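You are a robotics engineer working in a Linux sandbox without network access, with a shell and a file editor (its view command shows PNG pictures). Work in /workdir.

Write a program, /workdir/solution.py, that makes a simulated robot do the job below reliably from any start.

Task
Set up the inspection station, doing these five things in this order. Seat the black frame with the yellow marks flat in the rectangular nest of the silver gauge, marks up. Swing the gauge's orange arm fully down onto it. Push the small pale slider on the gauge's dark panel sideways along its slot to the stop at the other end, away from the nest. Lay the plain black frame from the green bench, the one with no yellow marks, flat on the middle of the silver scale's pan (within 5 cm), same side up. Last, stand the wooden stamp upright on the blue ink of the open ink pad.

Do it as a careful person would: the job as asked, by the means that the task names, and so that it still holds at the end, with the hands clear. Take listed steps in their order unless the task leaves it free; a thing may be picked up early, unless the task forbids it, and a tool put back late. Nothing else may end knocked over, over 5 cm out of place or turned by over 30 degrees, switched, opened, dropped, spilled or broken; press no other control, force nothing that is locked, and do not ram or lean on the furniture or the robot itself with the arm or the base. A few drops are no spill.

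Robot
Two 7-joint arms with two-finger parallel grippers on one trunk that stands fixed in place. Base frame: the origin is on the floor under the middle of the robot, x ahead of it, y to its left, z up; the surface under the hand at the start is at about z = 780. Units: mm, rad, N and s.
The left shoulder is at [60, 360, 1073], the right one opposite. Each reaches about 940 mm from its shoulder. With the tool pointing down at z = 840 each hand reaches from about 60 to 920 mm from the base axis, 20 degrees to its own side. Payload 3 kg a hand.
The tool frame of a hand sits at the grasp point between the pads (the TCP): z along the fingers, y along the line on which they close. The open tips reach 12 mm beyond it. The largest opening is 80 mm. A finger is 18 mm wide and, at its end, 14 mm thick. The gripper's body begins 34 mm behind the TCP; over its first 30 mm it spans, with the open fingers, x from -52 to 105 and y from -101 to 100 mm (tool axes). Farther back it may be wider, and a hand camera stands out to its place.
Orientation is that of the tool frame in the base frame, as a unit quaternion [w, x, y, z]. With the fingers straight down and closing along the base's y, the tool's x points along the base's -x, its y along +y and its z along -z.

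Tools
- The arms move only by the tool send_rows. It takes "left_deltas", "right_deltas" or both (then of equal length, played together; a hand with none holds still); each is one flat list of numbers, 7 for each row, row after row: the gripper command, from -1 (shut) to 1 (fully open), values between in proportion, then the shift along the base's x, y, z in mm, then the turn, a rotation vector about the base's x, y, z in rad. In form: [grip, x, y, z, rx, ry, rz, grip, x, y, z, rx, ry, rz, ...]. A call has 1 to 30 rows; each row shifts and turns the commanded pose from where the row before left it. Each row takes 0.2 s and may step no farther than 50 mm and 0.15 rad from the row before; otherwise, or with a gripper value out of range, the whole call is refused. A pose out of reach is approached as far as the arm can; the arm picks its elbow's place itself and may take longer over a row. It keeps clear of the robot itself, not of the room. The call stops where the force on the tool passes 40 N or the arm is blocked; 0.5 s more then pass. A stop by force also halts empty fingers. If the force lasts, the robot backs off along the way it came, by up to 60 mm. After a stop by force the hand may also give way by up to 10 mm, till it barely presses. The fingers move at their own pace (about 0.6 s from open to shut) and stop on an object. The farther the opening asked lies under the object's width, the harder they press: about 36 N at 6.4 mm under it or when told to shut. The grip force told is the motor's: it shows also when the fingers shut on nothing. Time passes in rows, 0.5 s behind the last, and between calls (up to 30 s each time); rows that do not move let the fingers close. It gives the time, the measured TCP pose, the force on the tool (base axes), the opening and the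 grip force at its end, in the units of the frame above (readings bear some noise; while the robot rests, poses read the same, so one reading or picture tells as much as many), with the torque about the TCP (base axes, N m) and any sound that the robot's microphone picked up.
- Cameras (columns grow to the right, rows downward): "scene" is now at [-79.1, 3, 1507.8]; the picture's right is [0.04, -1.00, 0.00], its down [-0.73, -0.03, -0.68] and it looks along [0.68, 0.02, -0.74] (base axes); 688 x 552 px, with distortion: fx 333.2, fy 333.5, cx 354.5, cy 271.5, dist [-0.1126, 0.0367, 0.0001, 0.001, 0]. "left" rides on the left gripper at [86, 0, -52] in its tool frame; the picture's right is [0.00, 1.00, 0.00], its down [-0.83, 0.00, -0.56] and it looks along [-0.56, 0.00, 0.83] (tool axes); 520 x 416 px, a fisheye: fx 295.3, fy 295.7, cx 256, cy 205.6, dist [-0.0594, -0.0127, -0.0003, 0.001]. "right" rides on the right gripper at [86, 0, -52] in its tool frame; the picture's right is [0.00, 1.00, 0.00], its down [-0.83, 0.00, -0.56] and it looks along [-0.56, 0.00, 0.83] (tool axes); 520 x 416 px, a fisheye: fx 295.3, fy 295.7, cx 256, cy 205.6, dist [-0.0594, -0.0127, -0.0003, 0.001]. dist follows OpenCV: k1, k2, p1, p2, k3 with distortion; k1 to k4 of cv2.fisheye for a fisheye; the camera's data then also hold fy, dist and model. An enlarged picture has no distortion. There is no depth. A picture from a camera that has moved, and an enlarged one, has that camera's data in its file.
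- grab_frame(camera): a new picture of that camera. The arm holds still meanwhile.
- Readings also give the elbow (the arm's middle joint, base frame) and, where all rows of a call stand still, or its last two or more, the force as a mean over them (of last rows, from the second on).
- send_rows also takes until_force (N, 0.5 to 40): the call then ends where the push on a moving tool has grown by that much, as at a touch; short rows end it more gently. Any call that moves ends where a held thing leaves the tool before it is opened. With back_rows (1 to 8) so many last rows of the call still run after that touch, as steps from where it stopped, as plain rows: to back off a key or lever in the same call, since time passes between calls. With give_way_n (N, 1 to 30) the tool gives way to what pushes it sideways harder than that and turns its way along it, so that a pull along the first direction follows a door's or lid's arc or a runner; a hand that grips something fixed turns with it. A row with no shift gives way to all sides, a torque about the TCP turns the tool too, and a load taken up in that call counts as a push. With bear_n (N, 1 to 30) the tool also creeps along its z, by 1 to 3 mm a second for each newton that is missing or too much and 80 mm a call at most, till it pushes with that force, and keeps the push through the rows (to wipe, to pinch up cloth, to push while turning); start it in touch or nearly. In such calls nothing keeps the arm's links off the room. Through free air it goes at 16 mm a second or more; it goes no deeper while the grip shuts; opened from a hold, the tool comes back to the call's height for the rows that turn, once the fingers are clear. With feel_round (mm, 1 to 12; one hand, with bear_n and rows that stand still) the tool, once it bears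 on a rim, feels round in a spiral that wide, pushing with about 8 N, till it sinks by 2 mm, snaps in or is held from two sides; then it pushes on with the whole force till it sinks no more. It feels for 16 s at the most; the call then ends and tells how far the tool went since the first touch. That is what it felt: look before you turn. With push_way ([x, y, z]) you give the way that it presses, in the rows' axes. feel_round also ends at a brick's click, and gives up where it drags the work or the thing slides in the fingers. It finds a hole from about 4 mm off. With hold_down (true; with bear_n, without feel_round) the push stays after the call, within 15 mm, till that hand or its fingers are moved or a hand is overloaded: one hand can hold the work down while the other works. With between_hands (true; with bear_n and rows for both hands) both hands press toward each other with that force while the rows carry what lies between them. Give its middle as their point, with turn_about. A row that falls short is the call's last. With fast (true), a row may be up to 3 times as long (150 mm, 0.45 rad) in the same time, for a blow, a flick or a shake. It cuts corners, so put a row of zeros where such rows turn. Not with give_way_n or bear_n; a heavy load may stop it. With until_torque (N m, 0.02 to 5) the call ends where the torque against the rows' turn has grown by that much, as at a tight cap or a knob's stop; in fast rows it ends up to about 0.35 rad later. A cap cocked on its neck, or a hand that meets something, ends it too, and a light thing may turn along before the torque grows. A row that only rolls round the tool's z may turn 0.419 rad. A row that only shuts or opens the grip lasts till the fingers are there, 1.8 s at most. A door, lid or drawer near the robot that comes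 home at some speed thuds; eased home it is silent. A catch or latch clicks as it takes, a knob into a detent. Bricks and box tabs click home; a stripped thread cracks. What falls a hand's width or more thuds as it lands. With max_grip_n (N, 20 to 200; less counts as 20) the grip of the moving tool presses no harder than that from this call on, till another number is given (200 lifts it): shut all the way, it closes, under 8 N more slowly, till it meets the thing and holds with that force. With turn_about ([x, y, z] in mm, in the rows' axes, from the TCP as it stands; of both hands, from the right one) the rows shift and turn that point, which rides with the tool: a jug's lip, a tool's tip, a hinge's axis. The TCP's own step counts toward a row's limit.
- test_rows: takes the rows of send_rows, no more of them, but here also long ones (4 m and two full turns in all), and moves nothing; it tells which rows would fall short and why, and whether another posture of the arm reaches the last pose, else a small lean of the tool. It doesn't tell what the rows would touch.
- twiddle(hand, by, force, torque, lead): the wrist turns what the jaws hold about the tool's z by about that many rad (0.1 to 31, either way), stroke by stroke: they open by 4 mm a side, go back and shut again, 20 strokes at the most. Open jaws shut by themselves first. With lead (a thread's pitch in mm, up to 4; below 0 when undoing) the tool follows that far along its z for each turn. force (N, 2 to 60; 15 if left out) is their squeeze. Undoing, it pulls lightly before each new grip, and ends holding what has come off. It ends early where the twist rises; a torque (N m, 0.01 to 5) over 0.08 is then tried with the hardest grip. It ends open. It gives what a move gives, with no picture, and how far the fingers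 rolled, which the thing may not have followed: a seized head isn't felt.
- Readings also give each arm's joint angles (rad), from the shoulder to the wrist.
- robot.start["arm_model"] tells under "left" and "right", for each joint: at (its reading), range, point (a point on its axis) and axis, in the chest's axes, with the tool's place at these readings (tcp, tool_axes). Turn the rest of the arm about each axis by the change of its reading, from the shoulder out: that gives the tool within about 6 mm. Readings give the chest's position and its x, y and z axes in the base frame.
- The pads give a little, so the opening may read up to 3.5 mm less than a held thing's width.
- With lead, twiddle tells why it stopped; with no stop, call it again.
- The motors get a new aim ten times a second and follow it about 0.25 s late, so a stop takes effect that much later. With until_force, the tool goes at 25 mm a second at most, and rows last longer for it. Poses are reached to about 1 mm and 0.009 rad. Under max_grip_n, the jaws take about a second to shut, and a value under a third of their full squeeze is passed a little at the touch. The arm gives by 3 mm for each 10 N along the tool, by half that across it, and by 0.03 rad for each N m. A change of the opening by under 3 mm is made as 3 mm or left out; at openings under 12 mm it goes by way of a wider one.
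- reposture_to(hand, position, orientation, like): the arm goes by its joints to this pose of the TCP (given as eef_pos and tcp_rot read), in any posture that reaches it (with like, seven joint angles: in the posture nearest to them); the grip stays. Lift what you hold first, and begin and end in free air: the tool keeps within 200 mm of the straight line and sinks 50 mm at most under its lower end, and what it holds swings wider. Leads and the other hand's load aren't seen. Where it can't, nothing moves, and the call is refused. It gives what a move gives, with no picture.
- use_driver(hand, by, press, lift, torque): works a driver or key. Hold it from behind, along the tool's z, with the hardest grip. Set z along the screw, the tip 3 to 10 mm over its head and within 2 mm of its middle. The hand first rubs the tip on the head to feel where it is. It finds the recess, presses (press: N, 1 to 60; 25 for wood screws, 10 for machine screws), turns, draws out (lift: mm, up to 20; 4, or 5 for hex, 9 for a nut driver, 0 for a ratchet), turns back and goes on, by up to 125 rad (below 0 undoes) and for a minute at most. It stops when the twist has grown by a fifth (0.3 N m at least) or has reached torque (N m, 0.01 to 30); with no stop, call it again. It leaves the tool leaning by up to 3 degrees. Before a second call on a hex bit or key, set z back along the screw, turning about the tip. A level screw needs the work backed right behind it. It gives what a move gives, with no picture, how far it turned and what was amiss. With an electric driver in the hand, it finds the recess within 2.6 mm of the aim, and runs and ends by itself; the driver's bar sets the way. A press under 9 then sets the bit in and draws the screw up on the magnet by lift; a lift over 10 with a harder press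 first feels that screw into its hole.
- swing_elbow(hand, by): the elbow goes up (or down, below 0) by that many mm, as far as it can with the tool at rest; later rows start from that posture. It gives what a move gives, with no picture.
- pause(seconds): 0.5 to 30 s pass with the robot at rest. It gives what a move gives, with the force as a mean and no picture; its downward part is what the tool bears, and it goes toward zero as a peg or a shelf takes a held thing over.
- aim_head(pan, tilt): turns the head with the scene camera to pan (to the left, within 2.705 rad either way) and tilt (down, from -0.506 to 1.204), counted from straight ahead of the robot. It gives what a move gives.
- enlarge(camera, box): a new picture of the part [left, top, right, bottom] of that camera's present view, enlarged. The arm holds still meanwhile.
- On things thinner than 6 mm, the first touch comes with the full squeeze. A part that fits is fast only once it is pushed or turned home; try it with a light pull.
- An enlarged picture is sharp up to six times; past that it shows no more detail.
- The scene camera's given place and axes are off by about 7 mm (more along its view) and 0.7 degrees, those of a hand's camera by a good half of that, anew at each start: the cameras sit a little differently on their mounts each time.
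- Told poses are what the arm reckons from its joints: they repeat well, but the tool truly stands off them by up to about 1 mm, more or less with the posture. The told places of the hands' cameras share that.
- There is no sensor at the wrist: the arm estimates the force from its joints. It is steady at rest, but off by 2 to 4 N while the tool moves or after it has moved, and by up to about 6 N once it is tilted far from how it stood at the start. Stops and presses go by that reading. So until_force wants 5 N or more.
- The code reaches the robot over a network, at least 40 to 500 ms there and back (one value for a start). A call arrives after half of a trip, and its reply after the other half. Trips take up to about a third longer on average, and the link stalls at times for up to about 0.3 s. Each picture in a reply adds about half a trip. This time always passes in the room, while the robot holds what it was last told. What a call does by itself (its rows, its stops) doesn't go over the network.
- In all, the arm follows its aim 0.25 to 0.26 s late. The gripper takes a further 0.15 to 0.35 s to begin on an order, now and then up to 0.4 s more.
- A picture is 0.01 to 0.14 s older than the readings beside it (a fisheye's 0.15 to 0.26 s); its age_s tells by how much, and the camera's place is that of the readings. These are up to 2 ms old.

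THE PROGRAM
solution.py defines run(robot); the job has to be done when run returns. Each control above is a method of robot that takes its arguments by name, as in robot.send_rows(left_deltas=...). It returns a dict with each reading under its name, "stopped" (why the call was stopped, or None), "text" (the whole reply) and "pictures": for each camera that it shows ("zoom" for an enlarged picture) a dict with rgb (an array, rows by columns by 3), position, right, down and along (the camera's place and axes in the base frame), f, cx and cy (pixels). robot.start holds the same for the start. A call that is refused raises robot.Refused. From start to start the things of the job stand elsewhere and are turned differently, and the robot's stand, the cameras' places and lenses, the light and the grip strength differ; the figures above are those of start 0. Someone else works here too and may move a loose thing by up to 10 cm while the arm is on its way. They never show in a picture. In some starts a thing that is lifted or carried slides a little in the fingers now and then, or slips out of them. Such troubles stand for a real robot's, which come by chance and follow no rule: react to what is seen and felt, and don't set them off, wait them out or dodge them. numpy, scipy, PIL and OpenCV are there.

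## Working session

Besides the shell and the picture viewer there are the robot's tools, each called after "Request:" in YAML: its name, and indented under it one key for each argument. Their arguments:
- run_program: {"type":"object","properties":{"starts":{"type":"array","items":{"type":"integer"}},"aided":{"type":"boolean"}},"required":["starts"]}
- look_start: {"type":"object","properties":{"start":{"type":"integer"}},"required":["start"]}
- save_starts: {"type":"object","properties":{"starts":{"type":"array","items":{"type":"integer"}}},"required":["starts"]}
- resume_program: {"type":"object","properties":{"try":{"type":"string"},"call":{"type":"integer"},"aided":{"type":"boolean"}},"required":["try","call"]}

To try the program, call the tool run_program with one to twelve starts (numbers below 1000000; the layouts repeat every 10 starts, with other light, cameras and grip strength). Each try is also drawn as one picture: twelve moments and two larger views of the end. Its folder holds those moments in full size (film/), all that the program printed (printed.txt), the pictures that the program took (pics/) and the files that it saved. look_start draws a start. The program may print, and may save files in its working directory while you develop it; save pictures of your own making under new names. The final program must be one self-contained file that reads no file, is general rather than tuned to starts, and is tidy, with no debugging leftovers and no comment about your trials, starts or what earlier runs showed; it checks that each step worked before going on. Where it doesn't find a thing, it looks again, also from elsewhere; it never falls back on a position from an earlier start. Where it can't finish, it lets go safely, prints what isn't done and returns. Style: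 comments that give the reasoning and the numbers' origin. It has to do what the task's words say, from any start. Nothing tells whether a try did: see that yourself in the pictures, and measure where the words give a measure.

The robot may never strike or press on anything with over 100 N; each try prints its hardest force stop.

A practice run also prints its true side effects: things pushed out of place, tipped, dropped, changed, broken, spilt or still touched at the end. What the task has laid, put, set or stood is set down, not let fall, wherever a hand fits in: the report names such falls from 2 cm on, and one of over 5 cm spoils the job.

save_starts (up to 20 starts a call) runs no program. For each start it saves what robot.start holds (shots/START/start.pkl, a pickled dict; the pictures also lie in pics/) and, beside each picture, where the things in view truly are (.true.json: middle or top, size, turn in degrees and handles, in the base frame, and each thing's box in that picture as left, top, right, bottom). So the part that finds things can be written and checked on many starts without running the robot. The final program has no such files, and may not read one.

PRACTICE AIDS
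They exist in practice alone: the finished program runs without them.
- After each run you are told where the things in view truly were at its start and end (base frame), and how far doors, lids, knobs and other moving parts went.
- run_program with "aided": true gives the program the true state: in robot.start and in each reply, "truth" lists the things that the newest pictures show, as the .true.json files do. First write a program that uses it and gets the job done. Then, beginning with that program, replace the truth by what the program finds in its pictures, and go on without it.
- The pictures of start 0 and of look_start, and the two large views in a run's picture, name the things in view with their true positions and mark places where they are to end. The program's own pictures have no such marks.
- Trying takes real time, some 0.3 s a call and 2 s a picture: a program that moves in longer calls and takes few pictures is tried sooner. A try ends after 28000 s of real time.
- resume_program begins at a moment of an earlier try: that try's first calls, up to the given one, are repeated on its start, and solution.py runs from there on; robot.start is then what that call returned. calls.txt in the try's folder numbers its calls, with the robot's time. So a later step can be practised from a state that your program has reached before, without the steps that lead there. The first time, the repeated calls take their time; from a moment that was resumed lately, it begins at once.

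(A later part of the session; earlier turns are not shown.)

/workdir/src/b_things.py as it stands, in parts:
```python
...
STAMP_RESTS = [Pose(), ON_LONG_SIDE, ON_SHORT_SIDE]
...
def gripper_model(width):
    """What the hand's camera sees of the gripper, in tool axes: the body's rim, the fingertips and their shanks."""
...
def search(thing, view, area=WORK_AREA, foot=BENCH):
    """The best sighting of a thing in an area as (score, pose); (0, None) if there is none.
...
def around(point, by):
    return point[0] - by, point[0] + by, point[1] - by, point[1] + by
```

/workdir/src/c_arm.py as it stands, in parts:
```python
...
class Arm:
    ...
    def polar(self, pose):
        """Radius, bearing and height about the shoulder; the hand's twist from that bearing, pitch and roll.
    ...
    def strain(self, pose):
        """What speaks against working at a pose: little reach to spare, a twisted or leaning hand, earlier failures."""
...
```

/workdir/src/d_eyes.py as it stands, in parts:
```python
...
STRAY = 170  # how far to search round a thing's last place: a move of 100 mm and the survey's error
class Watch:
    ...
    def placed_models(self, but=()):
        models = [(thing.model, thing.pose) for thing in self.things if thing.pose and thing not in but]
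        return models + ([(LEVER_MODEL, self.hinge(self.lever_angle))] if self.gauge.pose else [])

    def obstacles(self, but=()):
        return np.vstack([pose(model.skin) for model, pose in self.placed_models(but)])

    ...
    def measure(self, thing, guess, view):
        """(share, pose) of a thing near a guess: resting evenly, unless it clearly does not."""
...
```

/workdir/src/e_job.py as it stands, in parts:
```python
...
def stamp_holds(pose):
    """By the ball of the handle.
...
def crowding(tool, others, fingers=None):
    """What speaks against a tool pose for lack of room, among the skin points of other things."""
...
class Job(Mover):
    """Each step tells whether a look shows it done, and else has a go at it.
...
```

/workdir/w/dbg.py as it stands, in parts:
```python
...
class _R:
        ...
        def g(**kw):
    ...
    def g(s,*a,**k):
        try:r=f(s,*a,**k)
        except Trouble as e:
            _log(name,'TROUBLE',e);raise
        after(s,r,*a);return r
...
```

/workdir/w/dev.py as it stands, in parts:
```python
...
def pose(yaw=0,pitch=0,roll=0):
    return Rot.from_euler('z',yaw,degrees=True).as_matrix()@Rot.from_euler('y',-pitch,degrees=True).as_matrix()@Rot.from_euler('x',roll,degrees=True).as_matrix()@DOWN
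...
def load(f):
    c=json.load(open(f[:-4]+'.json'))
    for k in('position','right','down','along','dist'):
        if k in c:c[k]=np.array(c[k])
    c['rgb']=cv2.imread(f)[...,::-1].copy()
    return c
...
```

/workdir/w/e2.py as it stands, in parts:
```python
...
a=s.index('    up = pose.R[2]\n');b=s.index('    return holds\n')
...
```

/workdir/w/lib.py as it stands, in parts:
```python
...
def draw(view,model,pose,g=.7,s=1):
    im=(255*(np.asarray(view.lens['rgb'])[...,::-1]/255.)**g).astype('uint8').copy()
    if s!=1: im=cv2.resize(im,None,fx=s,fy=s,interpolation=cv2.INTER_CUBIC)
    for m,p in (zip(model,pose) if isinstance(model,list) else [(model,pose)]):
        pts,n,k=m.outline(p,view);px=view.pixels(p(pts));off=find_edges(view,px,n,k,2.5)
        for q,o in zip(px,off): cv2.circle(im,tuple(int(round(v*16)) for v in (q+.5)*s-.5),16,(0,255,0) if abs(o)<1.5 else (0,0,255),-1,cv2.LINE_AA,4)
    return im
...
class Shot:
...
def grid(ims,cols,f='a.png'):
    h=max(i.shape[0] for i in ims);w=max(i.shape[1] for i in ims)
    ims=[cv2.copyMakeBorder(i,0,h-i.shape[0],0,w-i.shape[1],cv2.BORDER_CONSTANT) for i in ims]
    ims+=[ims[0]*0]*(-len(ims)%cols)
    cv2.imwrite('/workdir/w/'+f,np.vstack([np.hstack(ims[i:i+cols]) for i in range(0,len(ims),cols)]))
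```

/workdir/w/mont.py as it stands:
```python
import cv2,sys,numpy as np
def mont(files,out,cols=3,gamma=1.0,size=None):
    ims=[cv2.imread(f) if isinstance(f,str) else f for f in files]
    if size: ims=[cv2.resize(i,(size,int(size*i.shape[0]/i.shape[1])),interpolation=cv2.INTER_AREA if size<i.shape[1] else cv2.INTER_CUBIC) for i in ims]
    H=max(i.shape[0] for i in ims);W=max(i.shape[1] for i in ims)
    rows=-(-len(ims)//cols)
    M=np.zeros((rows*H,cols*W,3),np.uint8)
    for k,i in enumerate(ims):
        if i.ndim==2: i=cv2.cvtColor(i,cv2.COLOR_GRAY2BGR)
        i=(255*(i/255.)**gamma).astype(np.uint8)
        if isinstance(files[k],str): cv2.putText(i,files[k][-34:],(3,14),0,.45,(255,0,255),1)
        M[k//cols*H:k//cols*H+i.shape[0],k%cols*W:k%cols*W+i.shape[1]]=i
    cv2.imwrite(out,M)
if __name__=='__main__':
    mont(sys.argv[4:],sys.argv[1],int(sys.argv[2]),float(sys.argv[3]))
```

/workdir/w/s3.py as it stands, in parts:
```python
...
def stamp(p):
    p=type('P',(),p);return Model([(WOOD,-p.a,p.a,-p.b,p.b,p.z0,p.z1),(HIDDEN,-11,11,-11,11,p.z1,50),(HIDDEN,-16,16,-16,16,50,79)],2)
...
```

```bash
cd /workdir/w && cat > t17.py <<'E'
from lib import *
class Fake:
    start=pickle.load(open('/workdir/shots/0/start.pkl','rb'));Refused=RuntimeError
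s=Shot('015_start20',279);job=Job(Fake())
for t in job.things:t.pose=s.poses[t.name]
job.lever_angle=0;job.stamp.rests=STAMP_RESTS
st=job.stamp;others=job.obstacles(but=[st])
for h in stamp_holds(st.pose):
    start=st.pose@h.pose
    print(np.round(h.pose.p,1),[ (np.round(a.polar(start)).astype(int).tolist(),round(a.strain(start),0)) for a in job.arms],round(crowding(start,others,gripper_model(h.opening)),1))
E
python3 t17.py
```

```text
[-4.3  0.  61.1] [([570, -46, 800, -1, 22, 180], inf), ([504, 38, 800, -85, 22, 180], inf)] inf
[-4.3  0.  61.1] [([570, -46, 800, -181, 38, 0], np.float64(12.0)), ([504, 38, 800, 95, 38, 0], np.float64(10.0))] inf
[-4.3  0.  61.1] [([570, -46, 800, -181, 28, 0], np.float64(9.0)), ([504, 38, 800, 95, 28, 0], np.float64(8.0))] inf
[-4.3  0.  61.1] [([570, -46, 800, -1, 2, 180], inf), ([504, 38, 800, -85, 2, 180], inf)] inf
[-4.3  0.  61.1] [([570, -46, 800, -1, -18, 180], inf), ([504, 38, 800, -85, -18, 180], inf)] inf
[-4.3  0.  61.1] [([570, -46, 800, -181, 18, 0], np.float64(7.0)), ([504, 38, 800, 95, 18, 0], np.float64(5.0))] 0
[-4.3  0.  61.1] [([570, -46, 800, -1, -38, 180], inf), ([504, 38, 800, -85, -38, 180], inf)] inf
[-4.3  0.  61.1] [([570, -46, 800, -181, -2, 0], np.float64(3.0)), ([504, 38, 800, 95, -2, 0], np.float64(1.0))] 0
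[-4.3  0.  61.1] [([570, -46, 800, -181, -17, 0], np.float64(7.0)), ([504, 38, 800, 95, -17, 0], np.float64(5.0))] 0
[-4.3  0.  61.1] [([570, -46, 800, -1, -58, 0], np.float64(19.0)), ([504, 38, 800, -85, -58, 0], np.float64(48.0))] inf
[-4.3  0.  61.1] [([570, -46, 800, -181, -2, -180], inf), ([504, 38, 800, 95, -2, -180], inf)] inf
[-4.3  0.  61.1] [([570, -46, 800, -181, 8, 180], inf), ([504, 38, 800, 95, 8, 180], inf)] inf
[-4.3  0.  61.1] [([570, -46, 800, -1, -38, 0], np.float64(10.0)), ([504, 38, 800, -85, -38, 0], np.float64(12.0))] 9.6
[-4.3  0.  61.1] [([570, -46, 800, -1, -18, 0], np.float64(5.0)), ([504, 38, 800, -85, -18, 0], np.float64(7.0))] 0
[-4.3  0.  61.1] [([570, -46, 800, -181, 18, -180], inf), ([504, 38, 800, 95, 18, -180], inf)] inf
[-4.3  0.  61.1] [([570, -46, 800, -1, 2, 0], np.float64(1.0)), ([504, 38, 800, -85, 2, 0], np.float64(3.0))] 0
[-4.3  0.  61.1] [([570, -46, 800, -181, 38, -180], inf), ([504, 38, 800, 95, 38, -180], inf)] inf
[-4.3  0.  61.1] [([570, -46, 800, -181, 53, -180], inf), ([504, 38, 800, 95, 53, -180], inf)] inf
[21.  5.  8.] [([512, -45, 792, 82, 19, -161], inf), ([507, 45, 792, -8, 19, -161], inf)] inf
[21.  5.  8.] [([512, -45, 792, -98, -19, 161], inf), ([507, 45, 792, 172, -19, 161], inf)] inf
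[21.  5.  8.] [([512, -45, 792, 72, 42, -156], inf), ([507, 45, 792, -18, 42, -156], inf)] inf
[21.  5.  8.] [([512, -45, 792, -108, -42, 156], inf), ([507, 45, 792, 162, -42, 156], inf)] inf
[21.  5.  8.] [([512, -45, 792, 49, 64, -137], inf), ([507, 45, 792, -41, 64, -137], inf)] inf
[21.  5.  8.] [([512, -45, 792, -131, -64, 137], inf), ([507, 45, 792, 139, -64, 137], inf)] inf
[21.  5.  8.] [([512, -45, 792, -2, 72, -90], inf), ([507, 45, 792, -92, 72, -90], inf)] inf
[21.  5.  8.] [([512, -45, 792, -182, -72, 90], inf), ([507, 45, 792, 88, -72, 90], inf)] inf
[21.  5.  8.] [([512, -45, 792, -52, 64, -43], np.float64(16.0)), ([507, 45, 792, 218, 64, -43], inf)] inf
[21.  5.  8.] [([512, -45, 792, 128, -64, 43], inf), ([507, 45, 792, 38, -64, 43], np.float64(16.0))] inf
[21. -5.  8.] [([512, -46, 792, 96, -19, -161], inf), ([497, 45, 792, 5, -19, -161], inf)] inf
[21. -5.  8.] [([512, -46, 792, -84, 19, 161], inf), ([497, 45, 792, 185, 19, 161], inf)] inf
[21. -5.  8.] [([512, -46, 792, 106, -42, -156], inf), ([497, 45, 792, 15, -42, -156], inf)] inf
[21. -5.  8.] [([512, -46, 792, -74, 42, 156], inf), ([497, 45, 792, 195, 42, 156], inf)] inf
[21. -5.  8.] [([512, -46, 792, 129, -64, -137], inf), ([497, 45, 792, 38, -64, -137], inf)] inf
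[21. -5.  8.] [([512, -46, 792, -51, 64, 137], inf), ([497, 45, 792, 218, 64, 137], inf)] inf
[21. -5.  8.] [([512, -46, 792, -180, -72, -90], inf), ([497, 45, 792, 88, -72, -90], inf)] inf
[21. -5.  8.] [([512, -46, 792, 0, 72, 90], inf), ([497, 45, 792, -92, 72, 90], inf)] inf
[21. -5.  8.] [([512, -46, 792, -130, -64, -43], np.float64(26.0)), ([497, 45, 792, 139, -64, -43], np.float64(31.0))] inf
[21. -5.  8.] [([512, -46, 792, 50, 64, 43], np.float64(26.0)), ([497, 45, 792, -41, 64, 43], np.float64(31.0))] inf
[-21.  -5.   8.] [([524, -46, 832, -97, -19, -19], np.float64(6.0)), ([497, 43, 832, 174, -19, -19], np.float64(7.0))] 0
[-21.  -5.   8.] [([524, -46, 832, 83, 19, 19], np.float64(7.0)), ([497, 43, 832, -6, 19, 19], np.float64(6.0))] 0
[-21.  -5.   8.] [([524, -46, 832, -107, -42, -24], np.float64(12.0)), ([497, 43, 832, 163, -42, -24], np.float64(13.0))] 21.3
[-21.  -5.   8.] [([524, -46, 832, 73, 42, 24], np.float64(13.0)), ([497, 43, 832, -17, 42, 24], np.float64(12.0))] inf
[-21.  -5.   8.] [([524, -46, 832, -130, -64, -43], np.float64(26.0)), ([497, 43, 832, 140, -64, -43], np.float64(31.0))] inf
[-21.  -5.   8.] [([524, -46, 832, 50, 64, 43], np.float64(26.0)), ([497, 43, 832, -40, 64, 43], np.float64(31.0))] inf
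[-21.  -5.   8.] [([524, -46, 832, -180, -72, -90], inf), ([497, 43, 832, 90, -72, -90], inf)] inf
[-21.  -5.   8.] [([524, -46, 832, 0, 72, 90], inf), ([497, 43, 832, -90, 72, 90], inf)] inf
[-21.  -5.   8.] [([524, -46, 832, 129, -64, -137], inf), ([497, 43, 832, 40, -64, -137], inf)] inf
[-21.  -5.   8.] [([524, -46, 832, -51, 64, 137], inf), ([497, 43, 832, 220, 64, 137], inf)] inf
[-21.   5.   8.] [([525, -45, 832, -85, 19, -19], np.float64(5.0)), ([507, 43, 832, 186, 19, -19], np.float64(7.0))] 0
[-21.   5.   8.] [([525, -45, 832, 95, -19, 19], np.float64(7.0)), ([507, 43, 832, 6, -19, 19], np.float64(5.0))] 0
[-21.   5.   8.] [([525, -45, 832, -75, 42, -24], np.float64(11.0)), ([507, 43, 832, 197, 42, -24], np.float64(27.0))] inf
[-21.   5.   8.] [([525, -45, 832, 105, -42, 24], np.float64(83.0)), ([507, 43, 832, 17, -42, 24], np.float64(11.0))] 21.3
[-21.   5.   8.] [([525, -45, 832, -52, 64, -43], np.float64(16.0)), ([507, 43, 832, 220, 64, -43], inf)] inf
[-21.   5.   8.] [([525, -45, 832, 128, -64, 43], inf), ([507, 43, 832, 40, -64, 43], np.float64(16.0))] inf
[-21.   5.   8.] [([525, -45, 832, -2, 72, -90], inf), ([507, 43, 832, -90, 72, -90], inf)] inf
[-21.   5.   8.] [([525, -45, 832, -182, -72, 90], inf), ([507, 43, 832, 90, -72, 90], inf)] inf
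[-21.   5.   8.] [([525, -45, 832, 49, 64, -137], inf), ([507, 43, 832, -40, 64, -137], inf)] inf
[-21.   5.   8.] [([525, -45, 832, -131, -64, 137], inf), ([507, 43, 832, 140, -64, 137], inf)] inf
```

```bash
cd /workdir && cut -c1-190 runs/015_start21/log.txt | head -70
```

```text
[22s #8] survey gaugeERR(-16.6 6.0 -9.6 0.5 0.0) scaleERR(-16.5 8.1 -3.4 1.0 0.0) marked frameERR(-18.9 5.7 -0.8 1.2 0.0) plain frameERR(-0.9 -1.0 -8.2 -0.3 0.0) stampERR(-14.1 2.8 -0.9 5.2 
[44s #15] calib right (1.5 3.3 -6.4 0.2 -0.0 0.1) ERR(0.6 0.3 0.0 0.1 0.0)
[51s #17]   measure gauge 0.92 (785.5 -107.7 780.0 0.1 0.0) ERR(0.5 0.3 0.0 0.1 0.0)
[51s #17]   measure gauge 0.92 (785.5 -107.7 780.0 0.1 0.0) ERR(0.5 0.3 0.0 0.1 0.0)
[54s #19]   measure marked frame 0.93 (580.9 -130.4 778.1 -178.5 2.8) ERR(0.1 -0.3 -1.9 0.5 2.8)
[54s #19]   measure marked frame 0.91 (580.9 -131.0 780.0 -178.6 0.0) ERR(-0.1 -0.0 0.0 0.4 0.0)
[61s #22]   measure marked frame 0.87 (581.1 -130.9 780.0 -178.7 0.0) ERR(0.1 0.1 0.0 0.3 0.0)
[61s #22]   measure marked frame 0.87 (581.1 -130.9 780.0 -178.7 0.0) ERR(0.1 0.1 0.0 0.3 0.0)
[61s #22] across marked frame 0.91 free ERR(0.1 0.1 -0.3 0.2 0.5) dev 1.2 now (581.1 -131.0 780.0 -178.7 0.0) ERR(0.1 0.0 0.0 0.3 0.0)
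[61s #23] plan marked frame 5 right gauge (7.0 -73.8 29.0) from (595.0 30.6 809.0 -29.3 -0.0 0.0) to (696.3 20.6 821.0 69.4 -0.0 0.0)
[78s #29]   rows right {'until_force': 8} None [573.1, -57.1, 809.9] F [-2.3, -0.3, -0.6] w 23.8 {}
[79s #30]   rows right {'max_grip_n': 200} None [572.9, -57.1, 809.9] F [-2.2, -0.1, -0.4] w 2.4 {}
[79s #30] pick -> None
[81s #32]   inhand 0.98 0.98 d (-0.2 0.2 -0.7 0.1 0.4) at (580.5 -130.3 804.1 -178.9 0.2) ERR(0.6 -0.3 0.1 0.1 0.2) w 2.4
[81s #32]   carry z 880
[89s #34] DEV drop marked frame (602.7 -155.9 880.7)
[89s #34] put TROUBLE the right hand lost its hold
[92s #36] recover -> None
[97s #39]   measure gauge 0.87 (785.6 -107.2 780.0 0.1 0.0) ERR(0.6 0.8 0.0 0.1 0.0)
[97s #39]   measure gauge 0.87 (785.6 -107.2 780.0 0.1 0.0) ERR(0.6 0.8 0.0 0.1 0.0)
[100s #41]   measure marked frame 0.56 (673.3 -147.9 781.9 -91.8 15.7) ERR(16.4 9.2 -21.8 0.2 -2.3)
[100s #41]   spot FAILED marked frame
[106s #43]   measure marked frame 0.93 (657.9 -157.9 802.4 -92.3 16.8) ERR(0.7 -0.5 -1.4 -0.3 -1.2)
[106s #43]   measure stamp 0.82 (446.8 -334.0 780.0 94.9 0.0) ERR(-2.2 -1.0 0.0 -0.1 0.0)
[106s #43]   measure stamp 0.83 (446.8 -334.0 780.0 94.8 0.0) ERR(-2.2 -1.0 0.0 -0.2 0.0)
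[116s #46]   measure marked frame 0.89 (657.9 -158.3 803.5 -92.3 18.4) ERR(0.2 -1.0 -0.4 -0.3 0.4)
[116s #46] across marked frame 0.93 free ERR(0.3 -1.0 -0.5 -0.4 0.3) dev 49.3 now (657.9 -158.3 803.4 -92.4 18.3) ERR(0.3 -1.0 -0.5 -0.4 0.3)
[116s #47] plan marked frame 1 right gauge (7.0 -73.8 29.0) from (555.0 20.9 807.9 66.7 -0.3 -18.3) to (696.6 20.7 821.0 69.4 -0.0 0.0)
[133s #53]   rows right {'until_force': 8} None [579.9, -160.8, 807.4] F [-0.1, -1.0, 0.1] w 24.4 {}
[134s #54]   rows right {'max_grip_n': 200} None [579.9, -160.9, 807.6] F [-0.7, -1.1, 0.0] w 2.4 {}
[134s #54] pick -> None
[136s #56]   inhand 0.88 0.89 d (-0.4 -0.3 0.5 0.3 0.2) at (658.6 -157.6 828.0 -92.3 18.4) ERR(-0.1 0.7 0.1 -0.3 0.4) w 2.4
[136s #56]   carry z 869
[138s #57] DEV drop marked frame (662.5 -131.9 868.6)
[138s #57] put TROUBLE the right hand lost its hold
[142s #59] recover -> None
[148s #62]   measure gauge 0.86 (785.5 -107.5 780.0 0.1 0.0) ERR(0.5 0.5 0.0 0.1 0.0)
[148s #62]   measure gauge 0.85 (785.5 -107.5 780.0 0.1 0.0) ERR(0.5 0.5 0.0 0.1 0.0)
[150s #64]   measure marked frame 0.21 (742.1 -125.5 792.0 -90.2 0.0) ERR(66.1 19.5 -15.0 1.8 -18.0)
[150s #64]   spot FAILED marked frame
[157s #66]   measure marked frame 0.18 (739.9 -128.5 792.0 -88.6 0.0) ERR(63.9 16.5 -15.0 3.4 -18.0)
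[157s #66]   spot FAILED marked frame
[166s #68]   measure marked frame 0.25 (737.9 -133.2 797.6 -93.6 9.5) ERR(64.3 13.7 -9.6 -1.6 -8.5)
[166s #68]   spot FAILED marked frame
[226s #91] survey marked frameNone
[226s #91] recover -> None
[230s #93]   measure gauge 0.72 (785.2 -107.9 780.0 0.1 0.0) ERR(0.2 0.1 0.0 0.1 0.0)
[230s #93]   measure gauge 0.72 (785.2 -107.9 780.0 0.1 0.0) ERR(0.2 0.1 0.0 0.1 0.0)
[288s #116] survey marked frameNone
[288s #116] recover -> None
[288s #116] END real 501
```

```bash
cd /workdir/w && cat > t18.py <<'E'
from lib import *
import time
class Fake:
    start=pickle.load(open('/workdir/shots/0/start.pkl','rb'));Refused=RuntimeError
ims=[]
for n in (41,64,66,68):
    s=Shot('015_start21',n);job=Job(Fake())
    for t in job.things:t.pose=s.poses[t.name]
    th=job.marked;v=s.view;ims.append(draw(v,th.model,th.pose))
    v.screens=v.screens+job.placed_models(but=[th])
    print(n,'true',s.T['marked frame'])
    for foot in (780,792,805,820):
        t0=time.time();sc,g=search(th,v,around(th.pose.p,STRAY),foot)
        if g is None:print(foot,'none');continue
        sh,p=job.measure(th,g,v)
        print(foot,round(sc,2),np.round(g.p),round(g.yaw),'->',round(sh,2),np.round(p.p),round(p.yaw),round(p.tilt),round(time.time()-t0,1))
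grid(ims,2)
E
python3 t18.py
```

```text
41 true ([652.0, -157.0, 821.0, -92.0, 18], '')
780 0.12 [ 680. -163.  779.] -95 -> 0.34 [ 678. -161.  780.] -93 0 2.9
792 0.15 [ 667. -160.  796.] -97 -> 0.9 [ 658. -157.  802.] -92 16 3.0
805 0.21 [ 660. -158.  807.] -92 -> 0.91 [ 658. -158.  802.] -92 16 3.0
820 0.32 [ 651. -157.  821.] -92 -> 0.9 [ 658. -157.  803.] -92 16 3.0
64 true ([676.0, -145.0, 825.0, -92.0, 18], '')
780 0.13 [ 679. -147.  785.] -91 -> 0.95 [ 683. -146.  806.] -92 17 3.0
792 0.2 [ 685. -146.  809.] -91 -> 0.95 [ 682. -146.  806.] -92 17 3.0
805 0.25 [ 685. -146.  811.] -91 -> 0.95 [ 682. -146.  806.] -92 17 2.9
820 0.33 [ 675. -145.  824.] -91 -> 0.94 [ 682. -146.  807.] -92 16 3.0
66 true ([676.0, -145.0, 825.0, -92.0, 18], '')
780 0.18 [ 679. -137.  784.] -81 -> 0.96 [ 683. -146.  807.] -92 17 2.9
792 0.26 [ 680. -141.  791.] -84 -> 0.96 [ 683. -146.  807.] -92 17 2.9
805 0.29 [ 680. -148.  811.] -90 -> 0.96 [ 682. -147.  807.] -92 17 3.1
820 0.31 [ 679. -149.  816.] -90 -> 0.96 [ 682. -146.  807.] -91 17 2.9
68 true ([676.0, -145.0, 825.0, -92.0, 18], '')
780 0.13 [ 700. -159.  779.] -104 -> 0.53 [ 691. -152.  795.] -97 4 2.8
792 0.23 [ 689. -150.  799.] -98 -> 0.93 [ 683. -146.  807.] -92 16 2.9
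805 0.29 [ 687. -148.  805.] -98 -> 0.94 [ 683. -146.  807.] -92 16 2.9
820 0.34 [ 676. -146.  823.] -91 -> 0.94 [ 682. -146.  809.] -92 15 2.8
```

View /workdir/w/a.png

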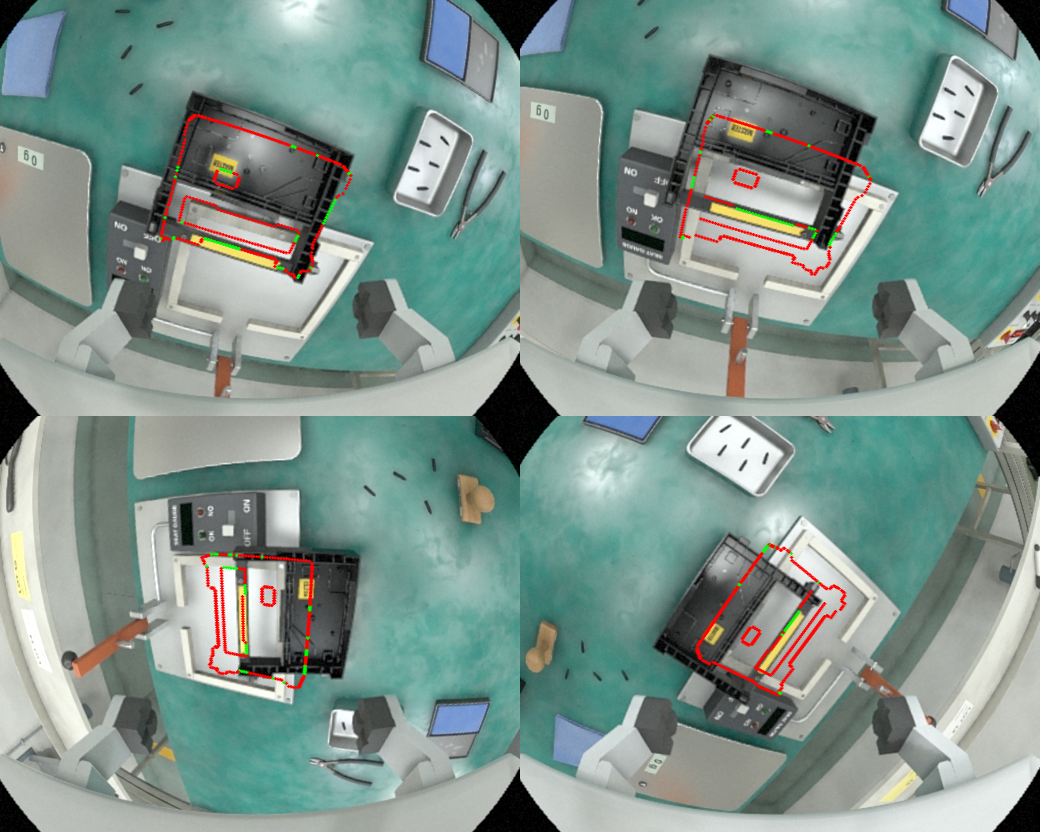

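```bash
cd /workdir && cut -c1-190 runs/015_start25/log.txt | grep -A75 "plan plain" | head -78 | grep -v "measure scale"
```

```text
[338s #147] plan plain frame 17 right scale (7.0 -73.8 31.0) from (272.8 -6.1 811.0 24.8 -20.0 0.0) to (708.0 6.7 829.0 -96.8 -20.0 0.0)
[350s #152]   rows right {'until_force': 8} None [331.0, -387.9, 811.1] F [-0.8, -1.1, -2.2] w 24.2 {}
[351s #153]   rows right {'max_grip_n': 200} None [331.0, -388.0, 811.1] F [-0.7, -1.0, -2.4] w 2.3 {}
[351s #153] pick -> None
[353s #155]   inhand 0.80 0.80 d (-0.2 -0.1 0.1 -0.1 0.2) at (300.2 -320.9 804.1 18.4 0.4) ERR(-0.9 0.2 0.1 -0.6 -0.6) w 2.3
[353s #155]   carry z 872
[359s #156] DEV drop plain frame (542.7 -349.3 872.0)
[359s #156] put TROUBLE the right hand lost its hold
[362s #158] recover -> None
[369s #163]   measure plain frame 0.50 (575.5 -294.4 780.0 -36.6 0.0) ERR(6.5 -1.4 -10.0 -0.6 -4.0)
[369s #163]   measure plain frame 0.83 (569.5 -293.3 788.2 -36.4 3.1) ERR(-0.4 0.1 -1.8 -0.4 -0.9)
[369s #163]   measure stamp 0.95 (390.3 -114.6 767.2 87.1 2.0) ERR(-7.1 10.6 -12.9 0.1 2.0)
[369s #163]   measure stamp 0.96 (390.0 -114.0 766.2 87.4 2.1) ERR(-7.4 11.3 -13.8 0.4 2.1)
[379s #165]   measure plain frame 0.78 (570.3 -293.5 790.2 -36.3 4.7) ERR(-0.2 -0.5 0.2 -0.3 0.7)
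[379s #165]   measure plain frame 0.78 (570.2 -293.5 790.1 -36.3 4.6) ERR(-0.2 -0.5 0.1 -0.3 0.6)
[379s #165] across plain frame 0.79 free ERR(-1.0 -0.2 -1.3 -0.3 0.3) dev 18.3 now (569.4 -293.4 788.8 -36.3 4.3) ERR(-1.0 -0.2 -1.3 -0.3 0.3)
[379s #166] plan plain frame 5 right scale (7.0 -73.8 29.0) from (469.3 0.4 815.3 143.3 -3.7 -2.2) to (708.4 6.7 827.0 83.3 -0.0 0.0)
[394s #171]   rows right {'until_force': 8} None [528.1, -354.4, 815.0] F [0.2, -1.2, -1.2] w 23.4 {}
[395s #172]   rows right {'max_grip_n': 200} None [528.2, -354.5, 815.3] F [0.9, -1.4, -1.6] w 2.3 {}
[395s #172] pick -> None
[397s #174]   inhand 0.81 0.81 d (4.1 0.3 0.8 0.2 1.4) at (571.4 -294.0 813.6 -36.3 5.2) ERR(0.9 -0.6 -0.5 -0.3 1.2) w 2.3
[397s #174]   carry z 875
[404s #175] DEV drop plain frame (762.9 -272.9 875.9)
[404s #175] put TROUBLE the right hand lost its hold
[407s #177] recover -> None
[414s #182]   measure plain frame 0.28 (844.1 -273.9 798.0 -91.5 0.0) ERR(41.1 -0.9 0.0 -1.5 0.0)
[414s #182]   measure plain frame 0.92 (801.5 -272.9 798.0 -90.0 0.0) ERR(-1.5 0.1 0.0 -0.0 0.0)
[420s #185]   measure plain frame 0.94 (801.6 -272.7 798.0 -90.1 0.0) ERR(-1.4 0.3 0.0 -0.1 0.0)
[420s #185]   measure plain frame 0.94 (801.6 -272.7 798.0 -90.1 0.0) ERR(-1.4 0.3 0.0 -0.1 0.0)
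[420s #185] across plain frame 0.94 free ERR(-1.2 0.3 -0.4 0.0 0.2) dev 0.7 now (801.5 -272.8 798.0 -90.1 0.0) ERR(-1.5 0.2 0.0 -0.1 0.0)
[420s #186] plan plain frame 1 right scale (7.0 -73.8 29.0) from (672.6 6.9 827.0 83.1 -0.0 0.0) to (708.1 6.7 827.0 83.2 -0.0 0.0)
[436s #192]   rows right {'until_force': 8} None [727.9, -281.0, 826.9] F [0.7, -2.2, -2.2] w 23.8 {}
[438s #193]   rows right {'max_grip_n': 200} None [728.1, -281.1, 827.1] F [0.4, -1.9, -2.1] w 2.3 {}
[438s #193] pick -> None
[440s #195]   inhand 0.97 0.97 d (-0.3 0.1 0.1 -0.1 0.2) at (801.8 -273.6 822.5 -89.9 0.3) ERR(-0.1 -0.6 0.5 0.1 -0.7) w 2.3
[440s #195]   carry z 870
[441s #197]   inhand 0.97 0.97 d (-0.3 0.1 0.1 -0.1 0.2) at (836.8 -269.8 841.4 -89.9 0.4) ERR(-0.3 -0.7 0.4 0.1 0.4) w 2.3
[443s #199]   inhand 0.97 0.97 d (-0.3 0.1 0.1 -0.1 0.2) at (836.6 -269.9 820.5 -89.9 0.2) ERR(-0.4 -0.8 0.5 0.1 0.2) w 2.3
[446s #201]   rows right {'until_force': 8} stopped in row 5 (right hand): the force on the tool changed by as much as was asked; the commanded pose now lies on the row's line, as far along 
[450s #203] put -> None
[458s #208]   measure plain frame 0.94 (836.7 -270.3 798.0 -90.1 0.0) ERR(-1.3 -0.3 0.0 -0.1 0.0)
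[458s #208]   measure plain frame 0.95 (836.7 -270.3 798.0 -90.1 0.0) ERR(-1.3 -0.3 0.0 -0.1 0.0)
[463s #211]   measure plain frame 0.93 (836.4 -269.7 798.0 -90.0 0.0) ERR(-1.6 0.3 0.0 -0.0 0.0)
[463s #211]   measure plain frame 0.93 (836.4 -269.7 798.0 -90.0 0.0) ERR(-1.6 0.3 0.0 -0.0 0.0)
[463s #211] across plain frame 0.96 free ERR(-1.3 0.1 -0.4 0.1 0.2) dev 1.1 now (836.3 -269.9 798.0 -90.2 0.0) ERR(-1.7 0.1 0.0 -0.2 0.0)
[474s #215]   measure ink pad 1.00 (350.3 386.6 780.0 87.0 0.0) ERR(0.3 -0.4 0.0 0.0 0.0)
[474s #215]   measure ink pad 1.00 (350.3 386.6 780.0 87.0 0.0) ERR(0.3 -0.4 0.0 0.0 0.0)
[479s #217]   measure stamp 0.92 (397.8 -124.6 780.0 89.3 0.0) ERR(-0.2 -0.6 0.0 2.3 0.0)
[479s #217]   measure stamp 0.92 (397.8 -124.6 780.0 89.3 0.0) ERR(-0.2 -0.6 0.0 2.3 0.0)
[479s #218] plan stamp 12 left pad (0.0 0.0 60.0) from (590.7 -55.1 840.0 54.4 -15.0 0.0) to (291.5 5.2 854.0 -8.2 -15.0 -0.0)
[489s #223]   rows left {'until_force': 8} None [399.8, -124.0, 840.3] F [-1.4, 1.7, 0.2] w 60.1 {}
[490s #224]   rows left {'max_grip_n': 200} None [399.8, -123.9, 840.3] F [-1.2, 1.8, 0.4] w 30.0 {}
[490s #224] pick -> None
[492s #226]   inhand 0.94 0.94 d (-0.8 0.6 -0.3 0.1 0.4) at (398.9 -125.0 804.7 86.6 0.1) ERR(0.9 -1.0 -0.3 -0.4 0.1) w 30.0
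[492s #226]   carry z 900
[497s #227] DEV drop stamp (481.0 120.2 900.3)
[497s #227] put TROUBLE the left hand lost its hold
[500s #229] recover -> None
[504s #232]   measure ink pad 1.00 (350.3 386.7 780.0 87.1 0.0) ERR(0.3 -0.3 0.0 0.1 0.0)
[504s #232]   measure ink pad 1.00 (350.2 386.7 780.0 87.1 0.0) ERR(0.2 -0.3 0.0 0.1 0.0)
[508s #234]   measure stamp 0.50 (472.3 91.6 792.7 82.9 28.2) ERR(1.1 16.0 8.0 -4.1 28.2)
[508s #234]   measure stamp 1.00 (473.4 93.2 780.0 88.6 0.0) ERR(0.4 -0.8 0.0 1.6 0.0)
[508s #235] plan stamp 11 left pad (0.0 0.0 60.0) from (492.1 -32.8 840.0 31.4 -15.0 0.0) to (291.5 5.3 854.0 -8.1 -15.0 0.0)
[518s #240]   rows left {'until_force': 8} None [474.9, 93.8, 840.6] F [0.0, 0.0, -0.3] w 60.1 {}
[519s #241]   rows left {'max_grip_n': 200} None [474.9, 93.9, 840.7] F [0.1, 0.0, 0.2] w 29.6 {}
[519s #241] pick -> None
[521s #243]   inhand 0.94 0.94 d (-0.5 0.1 -0.7 -0.1 0.1) at (474.4 93.3 804.6 86.8 0.0) ERR(1.4 -0.7 -0.4 -0.2 0.0) w 29.6
[521s #243]   carry z 901
[526s #244] DEV drop stamp (459.0 353.2 900.8)
[526s #244] put TROUBLE the left hand lost its hold
[529s #246] recover -> None
```

```bash
cd /workdir && cut -c1-190 runs/015_start28/log.txt | grep -A42 "DEV drop plain" | grep -v "measure scale" | head -60; tail -12 runs/015_start28/log.txt | cut -c1-220; tail -5 runs/015_start28/printed.txt
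```

```text
[283s #113] DEV drop plain frame (499.3 -132.8 870.2)
[283s #113] put TROUBLE the right hand lost its hold
[286s #115] recover -> None
[296s #120]   measure plain frame 0.12 (545.4 -84.5 780.0 -49.7 0.0) ERR(26.4 -7.5 -6.0 -9.7 -1.0)
[296s #120]   measure plain frame 0.86 (520.3 -75.2 780.0 -39.6 0.0) ERR(1.3 1.8 -6.0 0.4 -1.0)
[296s #121] plan plain frame 6 right scale (7.0 -73.8 29.0) from (474.5 28.1 809.0 112.3 -0.0 0.0) to (759.0 22.0 827.0 67.9 -0.0 0.0)
[306s #124] pick TROUBLE the plain frame may have moved
[310s #126] recover -> None
[319s #131]   measure plain frame 0.82 (520.8 -75.7 780.0 -39.6 0.0) ERR(1.8 1.3 -6.0 0.4 -1.0)
[319s #131]   measure plain frame 0.83 (520.8 -75.6 780.0 -39.6 0.0) ERR(1.8 1.4 -6.0 0.4 -1.0)
[319s #132] plan plain frame 6 right scale (7.0 -73.8 29.0) from (474.8 28.0 809.0 112.4 -0.0 0.0) to (759.1 22.0 827.0 68.0 -0.0 0.0)
[333s #137]   rows right {'until_force': 8} None [479.4, -136.6, 809.1] F [1.2, -1.0, 0.2] w 24.0 {}
[334s #138]   rows right {'max_grip_n': 200} None [479.5, -136.5, 809.6] F [1.2, -0.8, 1.2] w 6.7 {}
[334s #138] pick TROUBLE the fingers did not close on the plain frame
[338s #140] recover -> None
[348s #145]   measure plain frame 0.88 (520.1 -75.4 780.0 -39.2 0.0) ERR(2.1 1.6 -6.0 -0.2 -1.0)
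[348s #145]   measure plain frame 0.87 (520.2 -75.4 780.0 -39.2 0.0) ERR(2.2 1.6 -6.0 -0.2 -1.0)
[348s #146] plan plain frame 15 right scale (55.0 -73.8 29.0) from (495.1 22.9 809.0 117.9 -0.0 0.0) to (742.7 18.6 827.0 71.3 -0.0 0.0)
[362s #151]   rows right {'until_force': 8} None [516.0, -168.4, 808.5] F [-0.5, -1.3, 0.7] w 24.3 {}
[364s #152]   rows right {'max_grip_n': 200} None [516.0, -168.3, 808.8] F [-0.5, -1.2, 1.1] w 6.7 {}
[364s #152] pick TROUBLE the fingers did not close on the plain frame
[367s #154] recover -> None
[377s #159]   measure plain frame 0.89 (519.5 -75.8 780.0 -39.3 0.0) ERR(1.5 1.2 -6.0 -0.3 -1.0)
[377s #159]   measure plain frame 0.89 (519.4 -75.8 780.0 -39.3 0.0) ERR(1.4 1.2 -6.0 -0.3 -1.0)
[377s #160] plan plain frame 22 right scale (-41.0 -73.8 30.0) from (457.3 33.6 810.0 107.1 -10.0 0.0) to (768.2 16.5 828.0 163.4 -10.0 0.0)
[391s #165]   rows right {'until_force': 8} None [437.2, -104.5, 809.6] F [0.0, -0.8, 0.7] w 24.3 {}
[393s #166]   rows right {'max_grip_n': 200} None [437.1, -104.5, 810.0] F [0.0, -0.6, 1.5] w 6.7 {}
[393s #166] pick TROUBLE the fingers did not close on the plain frame
[396s #168] recover -> None
[406s #173]   measure plain frame 0.90 (520.1 -74.7 780.0 -40.3 0.0) ERR(2.1 1.3 -6.0 -0.3 -1.0)
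[406s #173]   measure plain frame 0.91 (520.1 -74.7 780.0 -40.3 0.0) ERR(2.1 1.3 -6.0 -0.3 -1.0)
[406s #174] plan plain frame 30 right scale (7.0 -73.8 31.0) from (474.2 28.3 811.0 111.4 -20.0 0.0) to (813.7 15.5 829.0 164.4 -20.0 0.0)
[419s #179]   rows right {'until_force': 8} None [478.3, -135.4, 811.1] F [0.6, -1.4, 1.4] w 24.3 {}
--
[683s #309] DEV drop plain frame (397.9 -65.4 865.5)
[683s #309] put TROUBLE the left hand lost its hold
[686s #311] recover -> None
[704s #318]   measure plain frame 0.29 (470.2 -45.0 780.0 -38.4 0.0) ERR(-36.8 31.0 -6.0 -0.4 -1.0)
[704s #318]   measure plain frame 0.91 (508.2 -75.2 780.0 -38.3 0.0) ERR(1.2 0.8 -6.0 -0.3 -1.0)
[704s #318]   measure stamp 0.82 (394.7 281.6 787.2 119.5 9.3) ERR(-1.8 -2.3 6.7 -8.5 9.3)
[704s #318]   measure stamp 0.81 (394.8 281.1 787.5 119.2 9.6) ERR(-1.9 -2.6 7.0 -8.8 9.6)
[715s #325] spots (350.0 -240.0)
[715s #326] plan plain frame 35 left bench (55.0 -73.8 29.0) from (690.2 -49.8 809.0 -168.5 -0.0 0.0) to (721.9 -58.2 809.0 -76.8 -0.0 0.0)
[724s #328] pick TROUBLE the left arm did not arrive (out of reach)
[728s #330] recover -> None
[736s #332] END real 1081
[686s #311] recover -> None
[701s #316]   measure scale 0.95 (820.2 -69.1 780.0 -0.1 0.0) ERR(0.2 0.9 0.0 -0.1 0.0)
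[701s #316]   measure scale 0.95 (820.2 -69.1 780.0 -0.1 0.0) ERR(0.2 0.9 0.0 -0.1 0.0)
[704s #318]   measure plain frame 0.29 (470.2 -45.0 780.0 -38.4 0.0) ERR(-36.8 31.0 -6.0 -0.4 -1.0)
[704s #318]   measure plain frame 0.91 (508.2 -75.2 780.0 -38.3 0.0) ERR(1.2 0.8 -6.0 -0.3 -1.0)
[704s #318]   measure stamp 0.82 (394.7 281.6 787.2 119.5 9.3) ERR(-1.8 -2.3 6.7 -8.5 9.3)
[704s #318]   measure stamp 0.81 (394.8 281.1 787.5 119.2 9.6) ERR(-1.9 -2.6 7.0 -8.8 9.6)
[715s #325] spots (350.0 -240.0)
[715s #326] plan plain frame 35 left bench (55.0 -73.8 29.0) from (690.2 -49.8 809.0 -168.5 -0.0 0.0) to (721.9 -58.2 809.0 -76.8 -0.0 0.0)
[724s #328] pick TROUBLE the left arm did not arrive (out of reach)
[728s #330] recover -> None
[736s #332] END real 1081
Trouble: the fingers did not close on the plain frame.
Trouble: the fingers did not close on the plain frame.
Trouble: the left hand lost its hold.
Trouble: the left arm did not arrive (out of reach).
Not done: lay the plain frame on the scale; stand the stamp on the ink.
```

```bash
cd /workdir && python3 - <<'E'
import glob,re,numpy as np
rows=[]
for f in glob.glob('runs/01[2345]*/log.txt'):
    for l in open(f):
        m=re.search(r'across (.*?) (\d\.\d\d) free ERR\(([^)]*)\) dev (\S+) now \(([^)]*)\)',l)
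        if m: rows.append((m[1],float(m[2]),*map(float,m[3].split()),float(m[4]),*map(float,m[5].split())))
for name in('marked frame','plain frame','stamp'):
    a=np.array([r[1:] for r in rows if r[0]==name]);print(name,len(a),'z err pct',np.percentile(a[:,3],[0,2,10,50,90,98,100]).round(1),'tilt err',np.percentile(a[:,5],[0,2,10,50,90,98,100]).round(1))
E
```

```text
marked frame 79 z err pct [-1.8 -1.2 -0.8  0.4  5.2 17.7 18. ] tilt err [-1.  -0.8 -0.4  0.4  4.  15.  15.4]
plain frame 28 z err pct [-2.7 -2.6 -1.7  0.2 17.5 18.1 18.3] tilt err [ 0.  -0.   0.2  0.4 14.6 14.7 14.9]
stamp 85 z err pct [-21.2 -19.5 -11.3  -0.6   2.3   7.9  12.5] tilt err [-18.5 -16.8  -4.6   1.7  55.5  56.6  57.2]
```

```bash
cd /workdir && python3 - <<'E'
import glob,re,numpy as np
rows=[]
for f in glob.glob('runs/01[45]*/log.txt'):
    for l in open(f):
        m=re.search(r'across (.*?) (\d\.\d\d) free ERR\(([^)]*)\) dev (\S+) now \(([^)]*)\)',l)
        if m: rows.append((m[1],float(m[2]),*map(float,m[3].split()),float(m[4]),*map(float,m[5].split())))
for name in('marked frame','plain frame','stamp'):
    a=np.array([r[1:] for r in rows if r[0]==name]);print(name,len(a),'z err pct',np.percentile(a[:,3],[0,2,10,50,90,98,100]).round(1),'tilt err',np.percentile(a[:,5],[0,2,10,50,90,98,100]).round(1))
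E
grep -h "across" runs/015*/log.txt | grep -v "frame.* 0.0) ERR" | cut -c1-170 | awk 'NR%2' | head -24
```

```text
marked frame 69 z err pct [-1.8 -1.3 -0.8  0.3  1.5  2.1  2.3] tilt err [-1.  -0.8 -0.5  0.3  0.9  1.3  1.4]
plain frame 16 z err pct [-2.7 -2.6 -1.8 -0.2  0.3  0.4  0.4] tilt err [0.  0.  0.  0.2 0.4 0.7 0.7]
stamp 26 z err pct [-3.4 -3.  -1.3  0.4  1.6  1.6  1.7] tilt err [-11.9  -8.   -0.8   0.6   2.3   2.8   3.1]
[101s #39] across marked frame 0.89 free ERR(-0.5 0.5 0.1 0.3 -0.6) dev 28.6 now (601.8 72.6 794.3 -166.7 7.4) ERR(-0.5 0.5 0.1 0.3 -0.6)
[572s #239] across stamp 0.94 free ERR(-1.5 -0.4 -2.6 0.0 1.2) dev 3.3 now (243.1 -16.3 796.0 -35.0 90.0) ERR(-0.3 0.8 0.0 -0.0 1.0)
[663s #281] across stamp 0.88 free ERR(0.1 0.7 1.4 0.0 3.1) dev 5.3 now (415.4 -5.3 814.4 133.1 107.6) ERR(-1.1 1.6 0.6 -0.0 -0.4)
[731s #311] across stamp 0.87 free ERR(-0.4 0.9 1.5 0.0 0.6) dev 2.7 now (414.9 -5.5 814.4 133.6 107.6) ERR(-1.5 1.6 0.6 -0.0 -0.4)
[800s #341] across stamp 0.88 free ERR(-0.8 1.1 1.3 0.0 0.7) dev 2.1 now (415.0 -5.5 814.4 133.5 107.6) ERR(-1.4 1.6 0.6 -0.0 -0.4)
[869s #371] across stamp 0.91 free ERR(-0.9 1.2 1.6 0.0 -0.6) dev 1.3 now (415.3 -5.5 814.4 133.3 107.6) ERR(-1.2 1.4 0.6 -0.0 -0.4)
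[937s #401] across stamp 0.91 free ERR(-0.8 1.3 1.6 -0.0 -0.9) dev 1.4 now (415.8 -5.4 814.4 132.8 107.6) ERR(-0.9 1.3 0.6 -0.0 -0.4)
[1005s #431] across stamp 0.92 free ERR(-0.2 0.6 1.2 0.0 0.6) dev 2.4 now (415.3 -5.8 814.4 133.5 107.6) ERR(-1.1 1.3 0.6 -0.0 -0.4)
[148s #56] across marked frame 0.87 free ERR(-0.1 0.3 -0.3 -0.1 0.3) dev 40.7 now (619.2 92.3 800.2 -128.1 12.3) ERR(-0.1 0.3 -0.3 -0.1 0.3)
[666s #288] across stamp 0.99 free ERR(0.7 1.1 -0.5 1.0 1.5) dev 1.5 now (322.4 369.9 794.0 165.7 0.0) ERR(0.4 0.9 0.0 0.7 0.0)
[153s #60] across marked frame 0.88 free ERR(0.3 -0.8 -1.2 -0.2 0.1) dev 49.0 now (654.9 -162.8 802.7 -87.2 18.1) ERR(0.3 -0.8 -1.2 -0.2 0.1)
[506s #210] across stamp 0.83 free ERR(1.3 0.4 -3.4 -0.0 -11.9) dev 14.6 now (292.0 64.8 802.1 32.8 95.1) ERR(1.3 0.4 -3.4 -0.0 -11.9)
[613s #247] across stamp 0.97 free ERR(-0.7 0.3 -0.5 -0.0 1.1) dev 60.6 now (289.0 62.8 813.6 113.9 108.1) ERR(-0.7 0.3 -0.5 -0.0 1.1)
[714s #293] across stamp 0.93 free ERR(0.4 -1.4 -0.3 -0.0 0.9) dev 59.6 now (289.8 62.7 813.7 115.5 107.9) ERR(0.4 -1.4 -0.3 -0.0 0.9)
[844s #350] across stamp 0.98 free ERR(0.8 -1.5 -0.2 -0.1 1.3) dev 1.9 now (292.9 84.5 794.0 -64.9 0.0) ERR(0.9 -1.5 0.0 -1.9 0.0)
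[168s #72] across marked frame 0.86 free ERR(-0.7 -0.4 0.9 0.1 0.6) dev 16.4 now (737.1 116.6 806.9 -88.9 0.6) ERR(-0.7 -0.4 0.9 0.1 0.6)
[571s #275] across stamp 0.91 free ERR(0.4 -0.7 -1.3 -0.2 0.4) dev 1.6 now (349.4 386.4 794.0 87.2 0.0) ERR(0.4 -0.6 0.0 0.2 0.0)
[169s #65] across marked frame 0.87 free ERR(-2.0 -0.2 0.5 -0.1 0.2) dev 42.4 now (616.1 91.0 800.9 -121.1 12.2) ERR(-2.0 -0.2 0.5 -0.1 0.2)
[436s #167] across plain frame 0.89 free ERR(-0.6 -0.8 0.2 0.2 -0.0) dev 33.9 now (664.9 -269.9 796.4 -76.8 8.0) ERR(-0.6 -0.8 0.2 0.2 -0.0)
[136s #56] across marked frame 0.79 free ERR(-0.4 0.2 0.4 0.3 0.3) dev 15.4 now (731.5 -184.7 806.4 -90.7 0.3) ERR(-0.4 0.2 0.4 0.3 0.3)
[450s #200] across stamp 0.99 free ERR(1.0 0.9 0.4 1.0 1.7) dev 3.4 now (418.5 -100.2 794.0 -1.6 0.0) ERR(0.5 0.8 -2.0 0.4 0.0)
[92s #39] across marked frame 0.90 free ERR(-0.6 0.6 -0.4 -0.5 -0.3) dev 15.8 now (770.6 295.7 799.7 -91.5 5.7) ERR(-0.6 0.6 -0.4 -0.5 -0.3)
```

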